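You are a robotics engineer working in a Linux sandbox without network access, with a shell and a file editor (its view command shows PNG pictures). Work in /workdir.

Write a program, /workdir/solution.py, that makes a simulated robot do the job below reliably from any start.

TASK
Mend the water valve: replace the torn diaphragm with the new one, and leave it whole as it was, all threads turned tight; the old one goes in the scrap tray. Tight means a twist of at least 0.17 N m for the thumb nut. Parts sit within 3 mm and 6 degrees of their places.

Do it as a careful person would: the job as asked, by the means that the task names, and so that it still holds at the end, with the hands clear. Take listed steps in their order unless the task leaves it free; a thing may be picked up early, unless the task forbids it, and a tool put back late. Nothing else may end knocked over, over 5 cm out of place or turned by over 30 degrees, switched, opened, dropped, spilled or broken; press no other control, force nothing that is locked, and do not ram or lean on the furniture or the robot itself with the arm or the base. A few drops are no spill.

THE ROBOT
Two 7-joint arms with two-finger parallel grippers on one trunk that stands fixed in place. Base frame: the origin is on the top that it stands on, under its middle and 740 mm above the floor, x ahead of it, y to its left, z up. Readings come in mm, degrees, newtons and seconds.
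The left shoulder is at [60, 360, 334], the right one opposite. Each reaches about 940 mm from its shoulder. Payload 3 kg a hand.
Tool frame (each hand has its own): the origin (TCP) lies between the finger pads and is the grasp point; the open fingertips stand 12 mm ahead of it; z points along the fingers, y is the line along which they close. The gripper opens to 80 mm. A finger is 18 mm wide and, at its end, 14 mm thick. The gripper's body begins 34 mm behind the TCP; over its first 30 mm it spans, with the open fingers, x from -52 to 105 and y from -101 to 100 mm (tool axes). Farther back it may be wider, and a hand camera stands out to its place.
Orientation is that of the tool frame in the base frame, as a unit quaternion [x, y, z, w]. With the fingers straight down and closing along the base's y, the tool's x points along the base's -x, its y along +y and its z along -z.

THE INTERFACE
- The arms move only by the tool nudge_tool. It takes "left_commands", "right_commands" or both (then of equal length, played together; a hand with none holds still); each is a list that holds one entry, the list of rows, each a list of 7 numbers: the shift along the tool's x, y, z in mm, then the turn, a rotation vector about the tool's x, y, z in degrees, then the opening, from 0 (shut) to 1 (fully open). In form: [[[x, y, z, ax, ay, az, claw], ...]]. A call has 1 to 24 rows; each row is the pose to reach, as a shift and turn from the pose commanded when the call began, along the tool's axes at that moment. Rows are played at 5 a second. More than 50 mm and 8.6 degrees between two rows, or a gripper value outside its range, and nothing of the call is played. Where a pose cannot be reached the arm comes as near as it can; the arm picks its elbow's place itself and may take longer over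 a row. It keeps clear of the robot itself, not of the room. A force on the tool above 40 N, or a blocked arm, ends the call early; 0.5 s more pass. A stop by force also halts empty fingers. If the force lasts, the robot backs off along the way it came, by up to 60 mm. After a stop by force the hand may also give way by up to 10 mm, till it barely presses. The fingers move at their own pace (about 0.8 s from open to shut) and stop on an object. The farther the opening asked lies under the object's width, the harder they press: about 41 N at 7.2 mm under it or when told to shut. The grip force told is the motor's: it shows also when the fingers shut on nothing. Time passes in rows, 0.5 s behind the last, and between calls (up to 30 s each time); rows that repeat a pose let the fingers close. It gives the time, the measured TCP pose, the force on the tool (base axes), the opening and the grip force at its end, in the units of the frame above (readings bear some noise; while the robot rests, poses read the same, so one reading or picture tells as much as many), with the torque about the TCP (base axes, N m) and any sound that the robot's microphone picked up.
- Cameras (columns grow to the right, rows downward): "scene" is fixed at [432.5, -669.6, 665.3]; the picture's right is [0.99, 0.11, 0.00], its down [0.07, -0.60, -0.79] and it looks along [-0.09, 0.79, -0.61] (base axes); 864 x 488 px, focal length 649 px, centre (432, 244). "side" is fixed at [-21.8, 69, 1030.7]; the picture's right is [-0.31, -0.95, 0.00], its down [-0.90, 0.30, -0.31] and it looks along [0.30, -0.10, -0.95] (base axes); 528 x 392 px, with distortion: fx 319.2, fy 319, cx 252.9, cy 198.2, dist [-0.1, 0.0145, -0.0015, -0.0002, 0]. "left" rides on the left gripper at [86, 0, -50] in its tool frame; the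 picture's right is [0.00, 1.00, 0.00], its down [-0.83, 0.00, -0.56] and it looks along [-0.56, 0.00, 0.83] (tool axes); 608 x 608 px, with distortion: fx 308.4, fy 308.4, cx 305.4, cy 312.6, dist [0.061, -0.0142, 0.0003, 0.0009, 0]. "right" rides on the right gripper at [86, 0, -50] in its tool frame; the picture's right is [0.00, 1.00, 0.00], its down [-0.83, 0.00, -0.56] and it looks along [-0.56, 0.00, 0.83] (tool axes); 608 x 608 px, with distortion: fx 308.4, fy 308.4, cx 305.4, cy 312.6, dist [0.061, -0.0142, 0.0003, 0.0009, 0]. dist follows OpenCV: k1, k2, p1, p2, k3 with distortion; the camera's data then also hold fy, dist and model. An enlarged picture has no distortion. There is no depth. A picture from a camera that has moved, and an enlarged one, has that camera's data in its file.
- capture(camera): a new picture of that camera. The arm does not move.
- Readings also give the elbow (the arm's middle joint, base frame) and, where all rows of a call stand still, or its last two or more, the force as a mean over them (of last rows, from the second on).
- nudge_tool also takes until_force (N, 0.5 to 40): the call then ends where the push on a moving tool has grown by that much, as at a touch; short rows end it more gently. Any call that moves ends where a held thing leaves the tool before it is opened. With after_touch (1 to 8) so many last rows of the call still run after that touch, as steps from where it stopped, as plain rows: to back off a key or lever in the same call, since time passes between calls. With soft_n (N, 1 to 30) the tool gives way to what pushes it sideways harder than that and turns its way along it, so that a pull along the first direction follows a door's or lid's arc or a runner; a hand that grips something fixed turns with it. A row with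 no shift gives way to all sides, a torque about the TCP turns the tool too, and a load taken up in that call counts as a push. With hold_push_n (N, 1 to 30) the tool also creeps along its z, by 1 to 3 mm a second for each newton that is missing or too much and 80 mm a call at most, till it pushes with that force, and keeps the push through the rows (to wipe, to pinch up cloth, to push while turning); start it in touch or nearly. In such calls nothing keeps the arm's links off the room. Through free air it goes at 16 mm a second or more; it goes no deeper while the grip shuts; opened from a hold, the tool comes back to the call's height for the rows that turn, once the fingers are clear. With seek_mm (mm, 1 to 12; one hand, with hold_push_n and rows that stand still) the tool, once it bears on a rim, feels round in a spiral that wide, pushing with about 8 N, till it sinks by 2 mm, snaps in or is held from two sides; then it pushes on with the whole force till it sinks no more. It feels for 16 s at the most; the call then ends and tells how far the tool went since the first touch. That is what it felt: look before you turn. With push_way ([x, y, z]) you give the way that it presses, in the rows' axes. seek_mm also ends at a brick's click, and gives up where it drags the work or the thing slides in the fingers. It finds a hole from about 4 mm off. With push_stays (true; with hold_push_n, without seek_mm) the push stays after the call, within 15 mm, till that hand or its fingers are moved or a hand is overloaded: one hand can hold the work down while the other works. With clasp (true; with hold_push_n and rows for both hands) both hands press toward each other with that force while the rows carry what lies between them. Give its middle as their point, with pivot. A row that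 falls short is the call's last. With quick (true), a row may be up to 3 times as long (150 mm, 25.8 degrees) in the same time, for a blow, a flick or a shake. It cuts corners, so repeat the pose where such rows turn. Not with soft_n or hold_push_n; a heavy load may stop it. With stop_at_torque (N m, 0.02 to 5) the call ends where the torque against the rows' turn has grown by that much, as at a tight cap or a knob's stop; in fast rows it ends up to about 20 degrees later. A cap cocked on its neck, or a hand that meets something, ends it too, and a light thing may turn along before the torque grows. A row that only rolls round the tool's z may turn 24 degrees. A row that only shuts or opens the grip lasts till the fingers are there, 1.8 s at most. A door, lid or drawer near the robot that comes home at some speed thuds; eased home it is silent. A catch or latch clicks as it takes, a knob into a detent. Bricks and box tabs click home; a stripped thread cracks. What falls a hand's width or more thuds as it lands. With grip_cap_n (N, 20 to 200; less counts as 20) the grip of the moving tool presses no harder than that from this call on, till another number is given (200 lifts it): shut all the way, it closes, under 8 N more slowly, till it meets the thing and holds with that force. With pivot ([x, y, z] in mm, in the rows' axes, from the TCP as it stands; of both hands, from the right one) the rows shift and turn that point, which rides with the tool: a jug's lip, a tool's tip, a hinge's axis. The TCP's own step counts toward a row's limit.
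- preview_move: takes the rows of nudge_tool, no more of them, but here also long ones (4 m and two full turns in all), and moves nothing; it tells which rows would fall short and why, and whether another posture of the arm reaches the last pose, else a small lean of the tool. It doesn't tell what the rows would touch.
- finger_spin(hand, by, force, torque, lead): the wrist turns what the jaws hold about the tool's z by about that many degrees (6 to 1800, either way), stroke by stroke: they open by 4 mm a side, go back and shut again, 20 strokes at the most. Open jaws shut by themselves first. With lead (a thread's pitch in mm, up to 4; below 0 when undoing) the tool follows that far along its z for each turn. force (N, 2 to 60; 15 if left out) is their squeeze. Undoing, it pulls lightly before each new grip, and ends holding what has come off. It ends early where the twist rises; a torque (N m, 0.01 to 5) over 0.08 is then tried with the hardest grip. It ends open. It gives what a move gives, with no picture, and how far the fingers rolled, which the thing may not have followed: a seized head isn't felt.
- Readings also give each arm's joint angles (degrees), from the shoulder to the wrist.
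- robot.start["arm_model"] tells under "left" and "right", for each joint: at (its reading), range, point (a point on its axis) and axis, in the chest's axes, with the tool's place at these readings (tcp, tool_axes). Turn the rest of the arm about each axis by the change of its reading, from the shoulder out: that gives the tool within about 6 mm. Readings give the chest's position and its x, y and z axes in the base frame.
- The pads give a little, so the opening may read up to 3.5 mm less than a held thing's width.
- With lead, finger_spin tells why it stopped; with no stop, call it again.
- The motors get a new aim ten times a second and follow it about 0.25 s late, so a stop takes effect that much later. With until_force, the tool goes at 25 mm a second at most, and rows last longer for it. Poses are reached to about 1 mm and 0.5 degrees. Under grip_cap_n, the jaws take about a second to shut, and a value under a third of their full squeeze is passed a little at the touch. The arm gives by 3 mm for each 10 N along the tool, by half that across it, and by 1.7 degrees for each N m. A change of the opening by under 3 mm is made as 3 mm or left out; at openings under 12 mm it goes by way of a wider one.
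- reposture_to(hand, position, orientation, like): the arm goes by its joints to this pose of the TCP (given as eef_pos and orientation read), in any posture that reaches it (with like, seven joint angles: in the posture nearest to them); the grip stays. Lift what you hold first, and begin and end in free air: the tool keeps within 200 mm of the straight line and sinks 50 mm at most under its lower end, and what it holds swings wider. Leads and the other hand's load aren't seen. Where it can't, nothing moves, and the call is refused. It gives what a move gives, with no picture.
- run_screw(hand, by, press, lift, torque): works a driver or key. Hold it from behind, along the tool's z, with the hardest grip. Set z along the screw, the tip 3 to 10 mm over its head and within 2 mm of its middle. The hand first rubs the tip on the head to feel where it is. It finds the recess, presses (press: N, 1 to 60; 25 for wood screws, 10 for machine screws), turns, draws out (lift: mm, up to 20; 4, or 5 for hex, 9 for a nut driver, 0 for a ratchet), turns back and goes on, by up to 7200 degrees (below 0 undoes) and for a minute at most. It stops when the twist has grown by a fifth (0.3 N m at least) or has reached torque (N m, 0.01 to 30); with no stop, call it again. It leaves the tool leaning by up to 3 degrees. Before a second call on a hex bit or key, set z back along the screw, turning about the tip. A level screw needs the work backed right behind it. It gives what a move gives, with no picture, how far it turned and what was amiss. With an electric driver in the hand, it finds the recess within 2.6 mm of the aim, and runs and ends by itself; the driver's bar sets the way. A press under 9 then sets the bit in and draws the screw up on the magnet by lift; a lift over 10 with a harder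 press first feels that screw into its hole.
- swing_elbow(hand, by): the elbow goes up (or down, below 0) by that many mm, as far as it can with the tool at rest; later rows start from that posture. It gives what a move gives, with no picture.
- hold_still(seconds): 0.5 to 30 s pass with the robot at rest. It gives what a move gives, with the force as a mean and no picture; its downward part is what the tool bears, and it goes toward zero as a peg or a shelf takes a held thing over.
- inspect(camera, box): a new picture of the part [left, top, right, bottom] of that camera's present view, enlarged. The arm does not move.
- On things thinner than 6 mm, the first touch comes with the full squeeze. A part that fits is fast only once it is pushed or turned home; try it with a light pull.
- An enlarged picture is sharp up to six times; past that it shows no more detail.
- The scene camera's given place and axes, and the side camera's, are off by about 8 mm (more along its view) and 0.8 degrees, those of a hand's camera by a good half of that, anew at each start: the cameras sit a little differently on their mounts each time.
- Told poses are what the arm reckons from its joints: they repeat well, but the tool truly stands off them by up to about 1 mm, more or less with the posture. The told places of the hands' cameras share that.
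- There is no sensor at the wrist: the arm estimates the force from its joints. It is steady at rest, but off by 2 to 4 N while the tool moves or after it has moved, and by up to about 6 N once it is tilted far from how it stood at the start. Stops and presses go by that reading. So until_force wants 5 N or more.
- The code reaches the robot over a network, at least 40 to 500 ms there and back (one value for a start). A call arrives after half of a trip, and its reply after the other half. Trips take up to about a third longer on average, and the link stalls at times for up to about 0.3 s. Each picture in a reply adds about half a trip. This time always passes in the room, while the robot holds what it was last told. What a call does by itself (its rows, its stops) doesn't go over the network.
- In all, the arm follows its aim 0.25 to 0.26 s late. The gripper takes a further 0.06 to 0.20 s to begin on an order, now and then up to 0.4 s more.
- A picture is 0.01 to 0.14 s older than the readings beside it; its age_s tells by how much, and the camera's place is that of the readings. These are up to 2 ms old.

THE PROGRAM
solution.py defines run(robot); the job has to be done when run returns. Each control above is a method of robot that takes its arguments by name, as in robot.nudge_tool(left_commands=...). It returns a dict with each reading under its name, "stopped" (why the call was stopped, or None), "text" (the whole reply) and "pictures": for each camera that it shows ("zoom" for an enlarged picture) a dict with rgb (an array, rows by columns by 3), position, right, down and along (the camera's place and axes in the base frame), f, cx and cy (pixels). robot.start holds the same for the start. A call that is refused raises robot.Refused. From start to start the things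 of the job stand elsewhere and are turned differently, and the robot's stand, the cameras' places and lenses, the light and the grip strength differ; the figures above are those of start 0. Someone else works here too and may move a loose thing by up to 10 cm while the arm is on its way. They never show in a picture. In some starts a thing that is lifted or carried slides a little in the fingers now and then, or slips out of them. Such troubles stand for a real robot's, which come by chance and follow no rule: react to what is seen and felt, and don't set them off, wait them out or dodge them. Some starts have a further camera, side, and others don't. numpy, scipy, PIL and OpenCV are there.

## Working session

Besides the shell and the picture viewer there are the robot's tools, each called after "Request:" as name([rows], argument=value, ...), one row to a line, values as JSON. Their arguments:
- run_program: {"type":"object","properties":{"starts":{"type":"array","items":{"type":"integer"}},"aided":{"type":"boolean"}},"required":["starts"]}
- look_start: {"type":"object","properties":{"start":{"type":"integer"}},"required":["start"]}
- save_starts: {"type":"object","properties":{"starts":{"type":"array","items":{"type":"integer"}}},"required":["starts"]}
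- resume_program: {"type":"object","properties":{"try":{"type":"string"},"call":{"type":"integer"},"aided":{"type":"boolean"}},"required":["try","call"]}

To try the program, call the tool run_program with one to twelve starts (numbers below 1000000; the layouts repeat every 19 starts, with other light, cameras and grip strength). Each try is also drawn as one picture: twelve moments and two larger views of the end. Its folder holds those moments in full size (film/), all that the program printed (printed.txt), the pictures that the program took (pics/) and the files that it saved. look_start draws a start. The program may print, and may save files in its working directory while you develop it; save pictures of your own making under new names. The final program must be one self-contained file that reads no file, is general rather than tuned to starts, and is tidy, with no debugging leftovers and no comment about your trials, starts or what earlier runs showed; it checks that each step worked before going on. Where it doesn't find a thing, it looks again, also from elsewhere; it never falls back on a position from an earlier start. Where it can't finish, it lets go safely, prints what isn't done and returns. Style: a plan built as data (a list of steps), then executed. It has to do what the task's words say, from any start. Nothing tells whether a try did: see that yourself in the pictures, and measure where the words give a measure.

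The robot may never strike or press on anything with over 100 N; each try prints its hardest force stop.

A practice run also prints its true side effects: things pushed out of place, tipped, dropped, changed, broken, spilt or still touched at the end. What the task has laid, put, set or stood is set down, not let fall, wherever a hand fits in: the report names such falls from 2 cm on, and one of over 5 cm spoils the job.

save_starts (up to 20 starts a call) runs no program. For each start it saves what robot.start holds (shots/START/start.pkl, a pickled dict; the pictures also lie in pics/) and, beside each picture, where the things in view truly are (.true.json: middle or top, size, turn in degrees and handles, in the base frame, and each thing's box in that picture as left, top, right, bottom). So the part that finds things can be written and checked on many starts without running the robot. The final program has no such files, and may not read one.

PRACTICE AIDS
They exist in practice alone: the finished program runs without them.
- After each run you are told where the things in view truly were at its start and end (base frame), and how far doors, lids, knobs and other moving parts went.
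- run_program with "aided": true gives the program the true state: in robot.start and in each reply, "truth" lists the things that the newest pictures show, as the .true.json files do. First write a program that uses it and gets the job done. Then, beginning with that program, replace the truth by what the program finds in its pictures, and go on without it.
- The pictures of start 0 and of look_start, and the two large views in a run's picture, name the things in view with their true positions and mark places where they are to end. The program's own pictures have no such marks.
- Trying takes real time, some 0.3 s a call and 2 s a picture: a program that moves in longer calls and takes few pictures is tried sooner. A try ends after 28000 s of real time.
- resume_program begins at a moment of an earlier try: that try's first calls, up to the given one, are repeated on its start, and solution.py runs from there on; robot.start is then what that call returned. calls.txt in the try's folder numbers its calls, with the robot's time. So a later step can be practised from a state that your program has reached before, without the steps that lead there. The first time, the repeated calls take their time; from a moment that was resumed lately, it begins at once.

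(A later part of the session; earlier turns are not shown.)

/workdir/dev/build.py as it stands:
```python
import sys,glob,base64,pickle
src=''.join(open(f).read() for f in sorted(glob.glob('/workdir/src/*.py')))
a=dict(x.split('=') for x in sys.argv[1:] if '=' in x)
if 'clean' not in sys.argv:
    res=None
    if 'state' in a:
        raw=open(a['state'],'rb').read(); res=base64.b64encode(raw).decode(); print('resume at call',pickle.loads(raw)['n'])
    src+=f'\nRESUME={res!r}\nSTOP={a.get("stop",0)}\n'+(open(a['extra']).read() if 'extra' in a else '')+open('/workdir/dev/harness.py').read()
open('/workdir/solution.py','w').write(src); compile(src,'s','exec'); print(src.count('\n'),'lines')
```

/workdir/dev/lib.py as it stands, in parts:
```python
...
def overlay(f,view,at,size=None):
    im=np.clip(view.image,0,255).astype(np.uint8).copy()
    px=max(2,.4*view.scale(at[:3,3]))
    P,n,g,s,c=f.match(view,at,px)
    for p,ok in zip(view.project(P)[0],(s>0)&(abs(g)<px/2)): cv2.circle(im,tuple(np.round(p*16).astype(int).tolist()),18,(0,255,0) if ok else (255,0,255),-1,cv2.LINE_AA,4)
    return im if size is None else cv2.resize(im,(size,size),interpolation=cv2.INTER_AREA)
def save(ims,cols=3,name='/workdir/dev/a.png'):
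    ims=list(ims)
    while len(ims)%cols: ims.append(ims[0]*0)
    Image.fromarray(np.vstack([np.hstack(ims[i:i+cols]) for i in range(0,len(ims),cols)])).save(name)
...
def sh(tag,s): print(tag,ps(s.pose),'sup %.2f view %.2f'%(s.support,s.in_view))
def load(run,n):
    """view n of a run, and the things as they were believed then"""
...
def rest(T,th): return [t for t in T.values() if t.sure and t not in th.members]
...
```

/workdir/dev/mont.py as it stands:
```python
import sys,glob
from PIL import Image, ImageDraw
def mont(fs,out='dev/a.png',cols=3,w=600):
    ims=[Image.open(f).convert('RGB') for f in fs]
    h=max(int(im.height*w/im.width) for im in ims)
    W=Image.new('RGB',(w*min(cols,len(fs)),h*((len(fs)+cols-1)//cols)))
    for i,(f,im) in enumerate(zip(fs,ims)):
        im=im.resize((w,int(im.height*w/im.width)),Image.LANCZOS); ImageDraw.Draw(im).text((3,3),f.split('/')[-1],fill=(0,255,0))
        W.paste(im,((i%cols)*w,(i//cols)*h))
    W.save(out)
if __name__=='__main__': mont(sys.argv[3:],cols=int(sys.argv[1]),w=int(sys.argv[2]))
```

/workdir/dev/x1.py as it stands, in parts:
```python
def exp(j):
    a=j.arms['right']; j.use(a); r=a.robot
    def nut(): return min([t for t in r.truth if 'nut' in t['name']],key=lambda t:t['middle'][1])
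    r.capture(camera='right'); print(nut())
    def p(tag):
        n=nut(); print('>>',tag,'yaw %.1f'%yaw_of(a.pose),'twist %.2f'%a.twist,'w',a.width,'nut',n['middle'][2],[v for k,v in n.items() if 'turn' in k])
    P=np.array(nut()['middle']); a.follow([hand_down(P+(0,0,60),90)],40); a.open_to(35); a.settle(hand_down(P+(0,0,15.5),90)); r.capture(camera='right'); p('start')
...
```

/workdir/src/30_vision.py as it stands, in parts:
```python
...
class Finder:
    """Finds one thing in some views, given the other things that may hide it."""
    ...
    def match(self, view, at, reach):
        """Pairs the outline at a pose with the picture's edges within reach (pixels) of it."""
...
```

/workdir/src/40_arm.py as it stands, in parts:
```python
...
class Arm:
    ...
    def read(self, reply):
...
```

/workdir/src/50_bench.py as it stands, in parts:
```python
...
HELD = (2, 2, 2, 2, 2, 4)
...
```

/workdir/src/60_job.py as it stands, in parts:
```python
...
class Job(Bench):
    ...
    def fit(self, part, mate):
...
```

```bash
cd /workdir && python -c "
import json,glob
d=json.load(open(glob.glob('shots/2/**/*scene*.true.json',recursive=True)[0])); d=d if isinstance(d,list) else d['things']; print([t for t in d if 'nut' in t['name']][0])"; grep -n "truth" runs/004_start2/solution.py | head -3
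```

```text
{'name': 'thumb nut', 'centre': [280.0, 101.0, 67.0], 'size': [24.0, 24.0, 28.0], 'yaw': -90.0, 'tilt': 1, 'foot_top_z': [53.0, 82.0], 'box': [450, 199, 463, 216]}
36:        p=dict(list(r['pictures'].values())[0]); p['tcp']=s.p; p['R']=s.R; p['tag']=tag; p['width']=s.width; p['truth']=r.get('truth')
43:def truth(r):
44:    for t in r.get('truth') or []:
```

```bash
cd /workdir && sed -i "s/'middle'/'centre'/g; s/\[v for k,v in n.items() if 'turn' in k\]/n['yaw']/" dev/x1.py && python dev/build.py extra=dev/x1.py
```

```text
1366 lines
```

Request:
run_program(starts=[2,4], aided=true)

```text
start 2: the program ran to its end; ended at 133 s after 74 calls; force stops 0; side effects: none; picture: runs/013_start2/film.png
truly, at the start (base frame, mm): new diaphragm middle [233.0, 245.0, 8.0], turned -116.0 degrees; valve cover middle [280.0, 49.0, 65.0], turned -90.0 degrees; thumb nut middle [280.0, 101.0, 67.0], turned -90.0 degrees; thumb nut middle [280.0, -3.0, 66.0], turned -90.0 degrees; cal scrap top [239.0, -185.0, 4.0], turned -77.0 degrees; leaflet middle [592.0, -71.0, 133.0], turned -81.0 degrees; water valve body middle [280.0, 50.0, 35.0], turned -90.0 degrees
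truly, at the end (base frame, mm): new diaphragm middle [233.0, 245.0, 8.0], turned -116.0 degrees; push plate middle [280.0, 49.0, 70.0], turned -90.0 degrees; valve cover middle [280.0, 49.0, 65.0], turned -90.0 degrees; thumb nut middle [280.0, 101.0, 67.0], turned -90.0 degrees; thumb nut middle [280.0, -3.0, 66.0], turned 26.0 degrees; cal scrap top [239.0, -185.0, 4.0], turned -77.0 degrees; water valve body middle [280.0, 49.0, 35.0], turned -90.0 degrees; scrap tray middle [239.0, -185.0, 11.0], turned -77.0 degrees; leaflet middle [592.0, -71.0, 133.0], turned -81.0 degrees
                                                                                                                                                                                                                                                                                                                                                                                                                                                                                                                                                                                                                                                                                                                                                                                                                                                                                                                                                                                                                                                                                                                                                                                                                                                                                                                                                                                                                                                                                                                                                                                                                                                                                                                                                                                                                                                                                 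                                                                                                                                                                                                                                                                                                                                                                                                                                                                                                                                                                                                                                                                                                       last step 1

start 4: the program ran to its end; ended at 142 s after 74 calls; force stops 0; side effects: none; picture: runs/013_start4/film.png
truly, at the start (base frame, mm): new diaphragm middle [289.0, 294.0, 8.0], turned -56.0 degrees; push plate middle [280.0, 99.0, 70.0], turned -90.0 degrees; valve cover middle [280.0, 99.0, 65.0], turned -90.0 degrees; thumb nut middle [280.0, 151.0, 67.0], turned -90.0 degrees; thumb nut middle [280.0, 47.0, 66.0], turned -90.0 degrees; cal scrap top [168.0, -157.0, 4.0], turned -89.0 degrees; leaflet middle [507.0, 222.0, 133.0], turned -93.0 degrees; water valve body middle [280.0, 100.0, 35.0], turned -90.0 degrees
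truly, at the end (base frame, mm): new diaphragm middle [289.0, 294.0, 8.0], turned -56.0 degrees; push plate middle [280.0, 98.0, 70.0], turned -90.0 degrees; valve cover middle [280.0, 99.0, 65.0], turned -90.0 degrees; thumb nut middle [280.0, 151.0, 67.0], turned -90.0 degrees; thumb nut middle [280.0, 47.0, 66.0], turned 25.0 degrees; cal scrap top [168.0, -157.0, 4.0], turned -89.0 degrees; water valve body middle [280.0, 99.0, 35.0], turned -90.0 degrees; scrap tray middle [168.0, -157.0, 11.0], turned -89.0 degrees; leaflet middle [507.0, 222.0, 133.0], turned -93.0 degrees
                                                                                                                                                                                                                                                                                                                                                                                                                                                                                                                                                                                                                                                                                                                                                                                                                                                                                                                                                                                                                                                                                                                                                                                                                                                                                                                                                                                                                                                                                                                                                                                                                                                                                                                                                                                                                                                                                  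                                                                                                                                                                                                                                                                                                                                                                                                                                                                                                                                                                                                                                                                                                      last step 1
```

```bash
cd /workdir && paste <(dev/lg 013_start2 '^>>|Error|heard' 100 | sed 's/>> //;s/twist //;s/yaw //;s/nut//') <(dev/lg 013_start4 '^>>|Error|heard' 100| sed 's/>> //;s/twist //;s/yaw //;s/nut//')
```

```text
start -90.0 0.03 w 35.1  66.0 -90.0	start -90.0 -0.02 w 35.3  66.0 -90.0
grip -141.2 0.18 w 22.7  66.0 -90.0	grip -135.1 0.18 w 22.7  66.0 -90.0
undo -136.5 -0.10 w 22.5  66.0 -90.0	undo -130.3 -0.12 w 22.7  66.0 -85.0
undo -131.3 -0.12 w 22.5  66.0 -85.0	undo -125.4 -0.07 w 22.7  66.0 -80.0
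undo -126.0 -0.08 w 22.5  66.0 -79.0	undo -120.3 0.14 w 22.7  66.0 -75.0
undo -121.0 0.04 w 22.5  66.0 -74.0	undo -115.3 0.12 w 22.7  66.0 -70.0
undo -116.2 0.07 w 22.5  66.0 -70.0	undo -110.4 0.14 w 22.7  66.0 -65.0
undo -110.9 0.11 w 22.5  66.0 -64.0	undo -105.0 0.10 w 22.7  66.0 -60.0
undo -11.0 0.10 w 22.5  66.0 35.0	undo -4.7 -0.02 w 22.7  66.0 40.0
open -11.0 0.11 w 34.6  66.0 35.0	open -4.6 -0.06 w 34.6  66.0 41.0
cap 54.6 0.05 w 23.0  66.0 36.0	cap 59.8 -0.02 w 23.0  66.0 41.0
rolled 156.5 0.17 w 23.0  66.0 -96.0	rolled 161.9 0.02 w 23.0  66.0 -97.0
open 156.5 0.07 w 34.9  66.0 -96.0	open 161.9 0.02 w 34.9  66.0 -97.0
wound -48.5 0.02 w 34.9  66.0 -96.0	wound -45.6 0.10 w 34.9  66.0 -97.0
grip -49.3 0.06 w 22.5  66.0 -96.0	grip -46.2 0.16 w 22.7  66.0 -97.0
step -52.5 0.31 w 22.5  66.0 -96.0	step -49.4 0.18 w 22.7  66.0 -97.0
step -56.5 0.34 w 22.5  66.0 -99.0	step -53.6 0.45 w 22.7  66.0 -98.0
step -60.3 0.39 w 22.5  66.0 -102.0	step -57.4 0.36 w 22.7  66.0 -101.0
step -64.4 0.30 w 22.7  66.0 -104.0	step -61.2 0.50 w 22.7  66.0 -103.0
step -68.6 0.23 w 23.0  66.0 -104.0	step -65.1 0.41 w 22.7  66.0 -106.0
step -72.6 0.22 w 23.1  66.0 -104.0	step -69.4 0.33 w 23.0  66.0 -106.0
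step -76.5 0.24 w 23.0  66.0 -104.0	step -73.4 0.32 w 23.0  66.0 -106.0
open -77.1 0.02 w 35.0  66.0 -104.0	open -74.0 -0.04 w 34.9  66.0 -106.0
wound -56.1 0.05 w 35.0  66.0 -104.0	wound -51.1 0.02 w 34.9  66.0 -106.0
grip -56.1 0.10 w 22.5  66.0 -104.0	grip -51.3 0.06 w 23.0  66.0 -106.0
step -59.3 0.31 w 22.5  66.0 -104.0	step -55.1 0.12 w 22.7  66.0 -106.0
step -63.5 0.49 w 22.5  66.0 -104.0	step -59.0 0.34 w 22.7  66.0 -106.0
step -67.4 0.38 w 22.8  66.0 -104.0	step -62.7 0.43 w 22.7  66.0 -106.0
step -71.8 0.28 w 23.0  66.0 -105.0	step -66.7 0.35 w 22.7  66.0 -107.0
step -75.8 0.19 w 23.1  66.0 -105.0	step -70.7 0.39 w 23.0  66.0 -107.0
step -79.9 0.12 w 23.0  66.0 -105.0	step -74.7 0.47 w 23.0  66.0 -107.0
step -83.8 0.05 w 22.7  66.0 -105.0	step -79.1 0.19 w 23.0  66.0 -107.0
open -84.4 -0.05 w 34.7  66.0 -105.0	open -79.1 -0.02 w 34.9  66.0 -107.0
grip -139.1 -0.07 w 23.0  66.0 -105.0	grip -133.7 -0.08 w 23.0  66.0 -107.0
undo -134.4 -0.14 w 23.0  66.0 -104.0	undo -129.1 -0.17 w 23.0  66.0 -107.0
undo -129.2 0.04 w 23.0  66.0 -104.0	undo -124.1 -0.05 w 22.7  66.0 -107.0
undo -123.8 0.06 w 22.7  66.0 -104.0	undo -119.5 -0.15 w 22.7  66.0 -107.0
undo -119.3 -0.05 w 22.5  66.0 -104.0	undo -114.7 -0.26 w 22.7  66.0 -103.0
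undo -114.3 -0.28 w 22.5  66.0 -102.0	undo -109.3 -0.30 w 22.7  66.0 -98.0
undo -109.6 -0.32 w 22.5  66.0 -97.0	undo -104.1 -0.08 w 22.7  66.0 -92.0
undo -8.5 0.01 w 22.5  66.0 4.0	undo -3.6 -0.14 w 22.7  66.0 8.0
open -8.3 0.07 w 34.6  66.0 4.0	open -3.6 -0.08 w 34.6  66.0 9.0
cap 54.0 0.15 w 23.0  66.0 4.0	cap 61.2 -0.07 w 23.0  66.0 9.0
rolled 155.8 0.08 w 23.0  66.0 -96.0	rolled 163.3 0.01 w 23.0  66.0 -99.0
open 155.8 0.08 w 34.9  66.0 -96.0	open 163.2 0.05 w 35.3  66.0 -99.0
spin 0.2 the at the wrist rose to the torque asked for 154.7 twist 0.16 w 35.6  66.0	spin 0.2 the at the wrist rose to the torque asked for 157.3 twist -0.01 w 35.6  66.
spin 0.3 the at the wrist rose to the torque asked for 151.8 twist 0.12 w 35.6  66.0	spin 0.3 the at the wrist rose to the torque asked for 154.9 twist 0.03 w 35.6  66.0
spin 0.4 the at the wrist rose to the torque asked for 147.6 twist 0.14 w 35.6  66.0	spin 0.4 the at the wrist rose to the torque asked for 149.0 twist 0.06 w 35.6  66.0
grip -147.1 -0.05 w 22.5  66.0 -104.0	grip -146.8 -0.08 w 22.7  66.0 -105.0
undo -142.4 -0.37 w 22.5  66.0 -100.0	undo -142.4 -0.41 w 22.7  66.0 -101.0
undo -137.4 -0.21 w 22.5  66.0 -95.0	undo -137.2 -0.14 w 22.7  66.0 -96.0
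undo -132.5 -0.27 w 22.5  66.0 -90.0	undo -132.2 -0.15 w 22.7  66.0 -91.0
undo -127.4 -0.03 w 22.5  66.0 -85.0	undo -127.0 -0.17 w 22.7  66.0 -85.0
undo -122.1 0.06 w 22.5  66.0 -80.0	undo -122.0 0.02 w 22.7  66.0 -80.0
undo -117.0 0.15 w 22.5  66.0 -75.0	undo -116.9 -0.08 w 22.7  66.0 -75.0
undo -16.8 0.06 w 22.5  67.0 26.0	undo -16.8 -0.02 w 22.7  66.0 25.0
open -16.9 0.09 w 34.6  66.0 26.0	open -16.8 -0.03 w 34.6  66.0 25.0
```

```bash
cd /workdir && cat > dev/held.py <<'E'
import sys,pickle,re
for run in sys.argv[1:]:
    V={e['n']:e for e in pickle.load(open(f'runs/{run}/views.pkl','rb'))}
    for l in open(f'runs/{run}/printed.txt'):
        m=re.match(r' *see#(\d+) ([^:]*):',l)
        if m and V.get(int(m[1]),{}).get('load')==m[2]: print(run[4:],re.sub(' +',' ',l.strip())[3:-19])
E
python dev/held.py 010_start4 010_start5 010_start10; dev/lg 010_start4 'hold_push' 250;  dev/lg 010_start5 'hold_push' 250; dev/lg 010_start10 'hold_push' 250
```

```text
start4 #78 first nut: [280.02 48.12 63.02] [ 1.16 -0.09 0.1 ] moved [-0.12 0.08 6.65] sup 0.74 view 0.8
start4 #121 second nut: [280.99 153.71 63.63] [-0.78 -0.51 0.2 ] moved [0.92 0.33 6.48] sup 0.73 view 0.8
start4 #217 new diaphragm: [284.67 96.47 58.25] [-1.03 0.33 -0.12] moved [ 3.57 -3.94 -1.4 ] sup 0.27 view 0.7
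start4 #222 new diaphragm: [285.4 98.49 46.55] [ 0.41 0.29 -0. ] moved [ 5.38 -2.44 -2.89] sup 0.25 view 0.7
start4 #240 push plate: [280.19 100.16 71.49] [ 0.94 0.23 -0.28] moved [-0.36 -0.17 -0.19] sup 0.87 view 0.7
start4 #247 push plate: [279.89 100.79 61.1 ] [ 1.38 0.17 -0.28] moved [-0.01 0.12 0.51] sup 0.85 view 0.7
start4 #270 cover: [280.8 101.23 89.44] [0.99 0.03 0.76] moved [0.3 0.12 0.51] sup 0.87 view 0.9
start4 #276 cover: [280.11 100.21 79.13] [ 0.71 0. -0.09] moved [-0.15 -0.07 -0.81] sup 0.89 view 0.9
start4 #285 cover: [281.22 100.47 80.03] [1.31 0.33 0.7 ] moved [-0.17 -0.27 0.29] sup 0.86 view 0.9
start4 #289 cover: [280.78 99.6 79.37] [ 0.95 -0.02 0.21] moved [ 0.11 -0.02 -0.06] sup 0.85 view 0.9
start4 #307 first nut: [279.84 48.55 78.7 ] [ 0.99 -0.44 30.01] moved [-0.3 0.1 -0.39] sup 0.83 view 0.8
start4 #313 first nut: [280.35 47.5 69.44] [ 1.01 -0.36 29.9 ] moved [ 0.27 -0.05 -0.46] sup 0.85 view 0.8
start4 #368 second nut: [279.7 153.01 81.41] [ 0.93 -0.98 134.86] moved [-0.56 0.37 -0.58] sup 0.81 view 0.8
start4 #374 second nut: [280.94 151.83 71.55] [ 0.74 -1.61 134.97] moved [0.27 0.35 0.14] sup 0.84 view 0.8
start5 #79 first nut: [229.2 -2.51 61.56] [1.82 0.26 0.14] moved [-1.01 -0.38 4.85] sup 0.55 view 0.8
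start5 #122 second nut: [229.96 102.28 61.94] [-0.67 0.12 0.3 ] moved [0. 0.11 6.27] sup 0.75 view 0.8
start5 #395 new diaphragm: [230.63 48.84 58.47] [ -0.52 -2.02 179.83] moved [-0.08 -1.1 0.28] sup 0.32 view 0.6
start5 #401 new diaphragm: [230.44 49.78 48.84] [ -1.07 -0.56 179.81] moved [ 0.05 0.92 -0.17] sup 0.29 view 0.7
start5 #429 push plate: [230.01 50.55 71.2 ] [0.85 0.19 0.43] moved [0.16 0.72 0.18] sup 0.89 view 0.7
start5 #436 push plate: [230.44 48.24 61.46] [0.84 0.19 0.43] moved [-0.58 -0.01 0.26] sup 0.88 view 0.7
start5 #458 cover: [230.12 49.22 89.41] [0.71 0.18 0.43] moved [-0.28 -0.38 0.43] sup 0.89 view 0.9
start5 #464 cover: [230.03 48.22 79.71] [ 0.73 -0.16 0.39] moved [ 0.07 0.21 -0.3 ] sup 0.91 view 0.9
start5 #489 first nut: [230.16 -3.18 80.32] [ 0.62 0.56 -29.51] moved [-1.05 -0.07 0.6 ] sup 0.82 view 0.8
start5 #492 first nut: [230.27 -3.07 69.96] [ 1.15 0.44 -29.51] moved [-0.11 0.02 0.33] sup 0.83 view 0.8
start5 #557 second nut: [231.81 100.13 81.98] [ 0.81 -0.72 119.35] moved [-0.8 0.18 0.54] sup 0.88 view 0.8
start5 #563 second nut: [231.04 98.74 70.81] [ 0.27 -1.01 119.35] moved [ 0.1 0.82 -0.27] sup 0.83 view 0.8
start10 #87 first nut: [279.37 -53.09 62.55] [0.78 0.44 0.29] moved [-0.43 -0.58 5.76] sup 0.89 view 0.8
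start10 #133 second nut: [279.52 51.85 62.53] [-0.69 0.04 -0.17] moved [0.33 0.45 6.12] sup 0.86 view 0.9
start10 #359 new diaphragm: [280.42 1.11 53.81] [ 1.07 0.38 15.6 ] moved [ 1.11 1.2 -5.31] sup 0.29 view 0.6
start10 #365 new diaphragm: [279.07 -1.05 49.93] [-0.59 0.63 15.73] moved [ 0.01 -0.95 0.19] sup 0.25 view 0.6
start10 #389 push plate: [279.64 0.94 71.35] [ -0.12 -1.33 -179.93] moved [-0.02 0.78 -0.06] sup 0.83 view 0.7
start10 #396 push plate: [279.39 0.79 61.55] [ 0.26 1.58 179.83] moved [ 0.08 -0.18 0.5 ] sup 0.85 view 0.7
 #282 t548.0 nudge r n10 [0.0, 0.0, 0.0, 0.0, 0.0, 0.0, 0.0] {'hold_push_n': 8, 'soft_n': 2} -> [281.0, 99.9, 84.4] yaw -14.9 lean 0.6 w 20.9 g 42.2 F [0.8, 0.0, 0.3] Tz 0.09 q [59, 20, 5, 136, -3, 24, 82]
 #569 t951.4 nudge r n10 [0.0, 0.0, 0.0, 0.0, 0.0, 0.0, 0.0] {'hold_push_n': 8, 'soft_n': 2} -> [230.3, 100.3, 88.4] yaw -0.6 lean 2.0 w 22.9 g 36.9 F [-2.4, 1.0, 5.1] Tz 0.05 q [66, 17, 4, 140, -4, 21, 73]
```

```bash
cd /workdir && python dev/mont.py 2 640 runs/010_start2/film/11_308s.png runs/010_start17/film/11*.png >/dev/null; python - <<'E'
from PIL import Image
ims=[Image.open(f'/workdir/runs/010_start{s}/film.png').crop((760,600,1160,1000)) for s in (2,17,10)]
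o=Image.new('RGB',(1200,400)); [o.paste(i,(400*k,0)) for k,i in enumerate(ims)]; o.save('/workdir/dev/a.png')
E
```

```text
(no output)
```

View /workdir/dev/a.png

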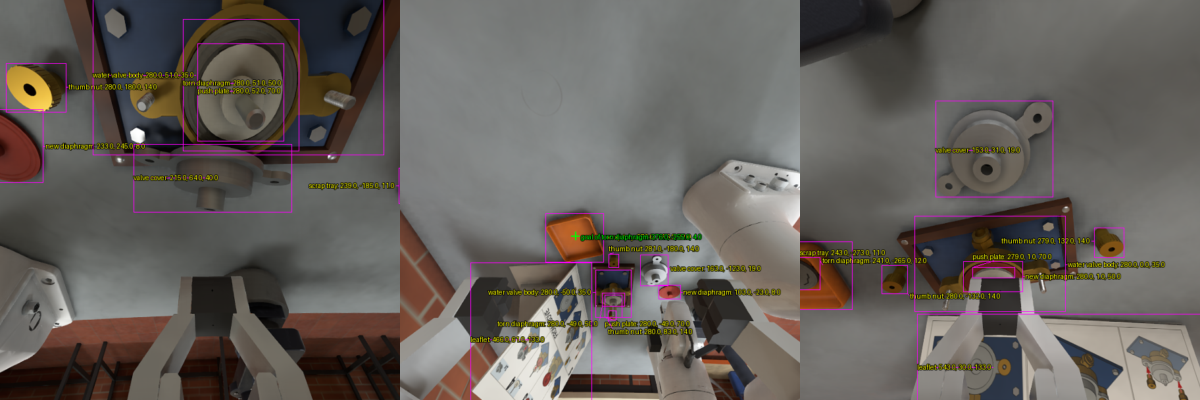

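```bash
cd /workdir && cat > dev/t.py <<'E'
exec(open('/workdir/dev/lib.py').read())
ims=[]
for run,n in (('010_start4',217),('010_start5',395),('010_start10',359)):
    v,T=load(run,n); th=T['new diaphragm']; f=Finder(th,[v],rest(T,th)); ims.append(overlay(f,v,th.pose,420)); sh(run,f.fit(th.pose,HELD,3))
save(ims)
E
python dev/t.py
```

```text
010_start4 [281.05 100.78  59.58] [-0.09  0.   -0.11] sup 0.24 view 0.70
010_start5 [230.51  49.63  58.34] [ -0.75  -1.4  179.83] sup 0.30 view 0.68
010_start10 [279.49  -0.3   58.65] [-0.62  0.55 15.6 ] sup 0.27 view 0.65
```

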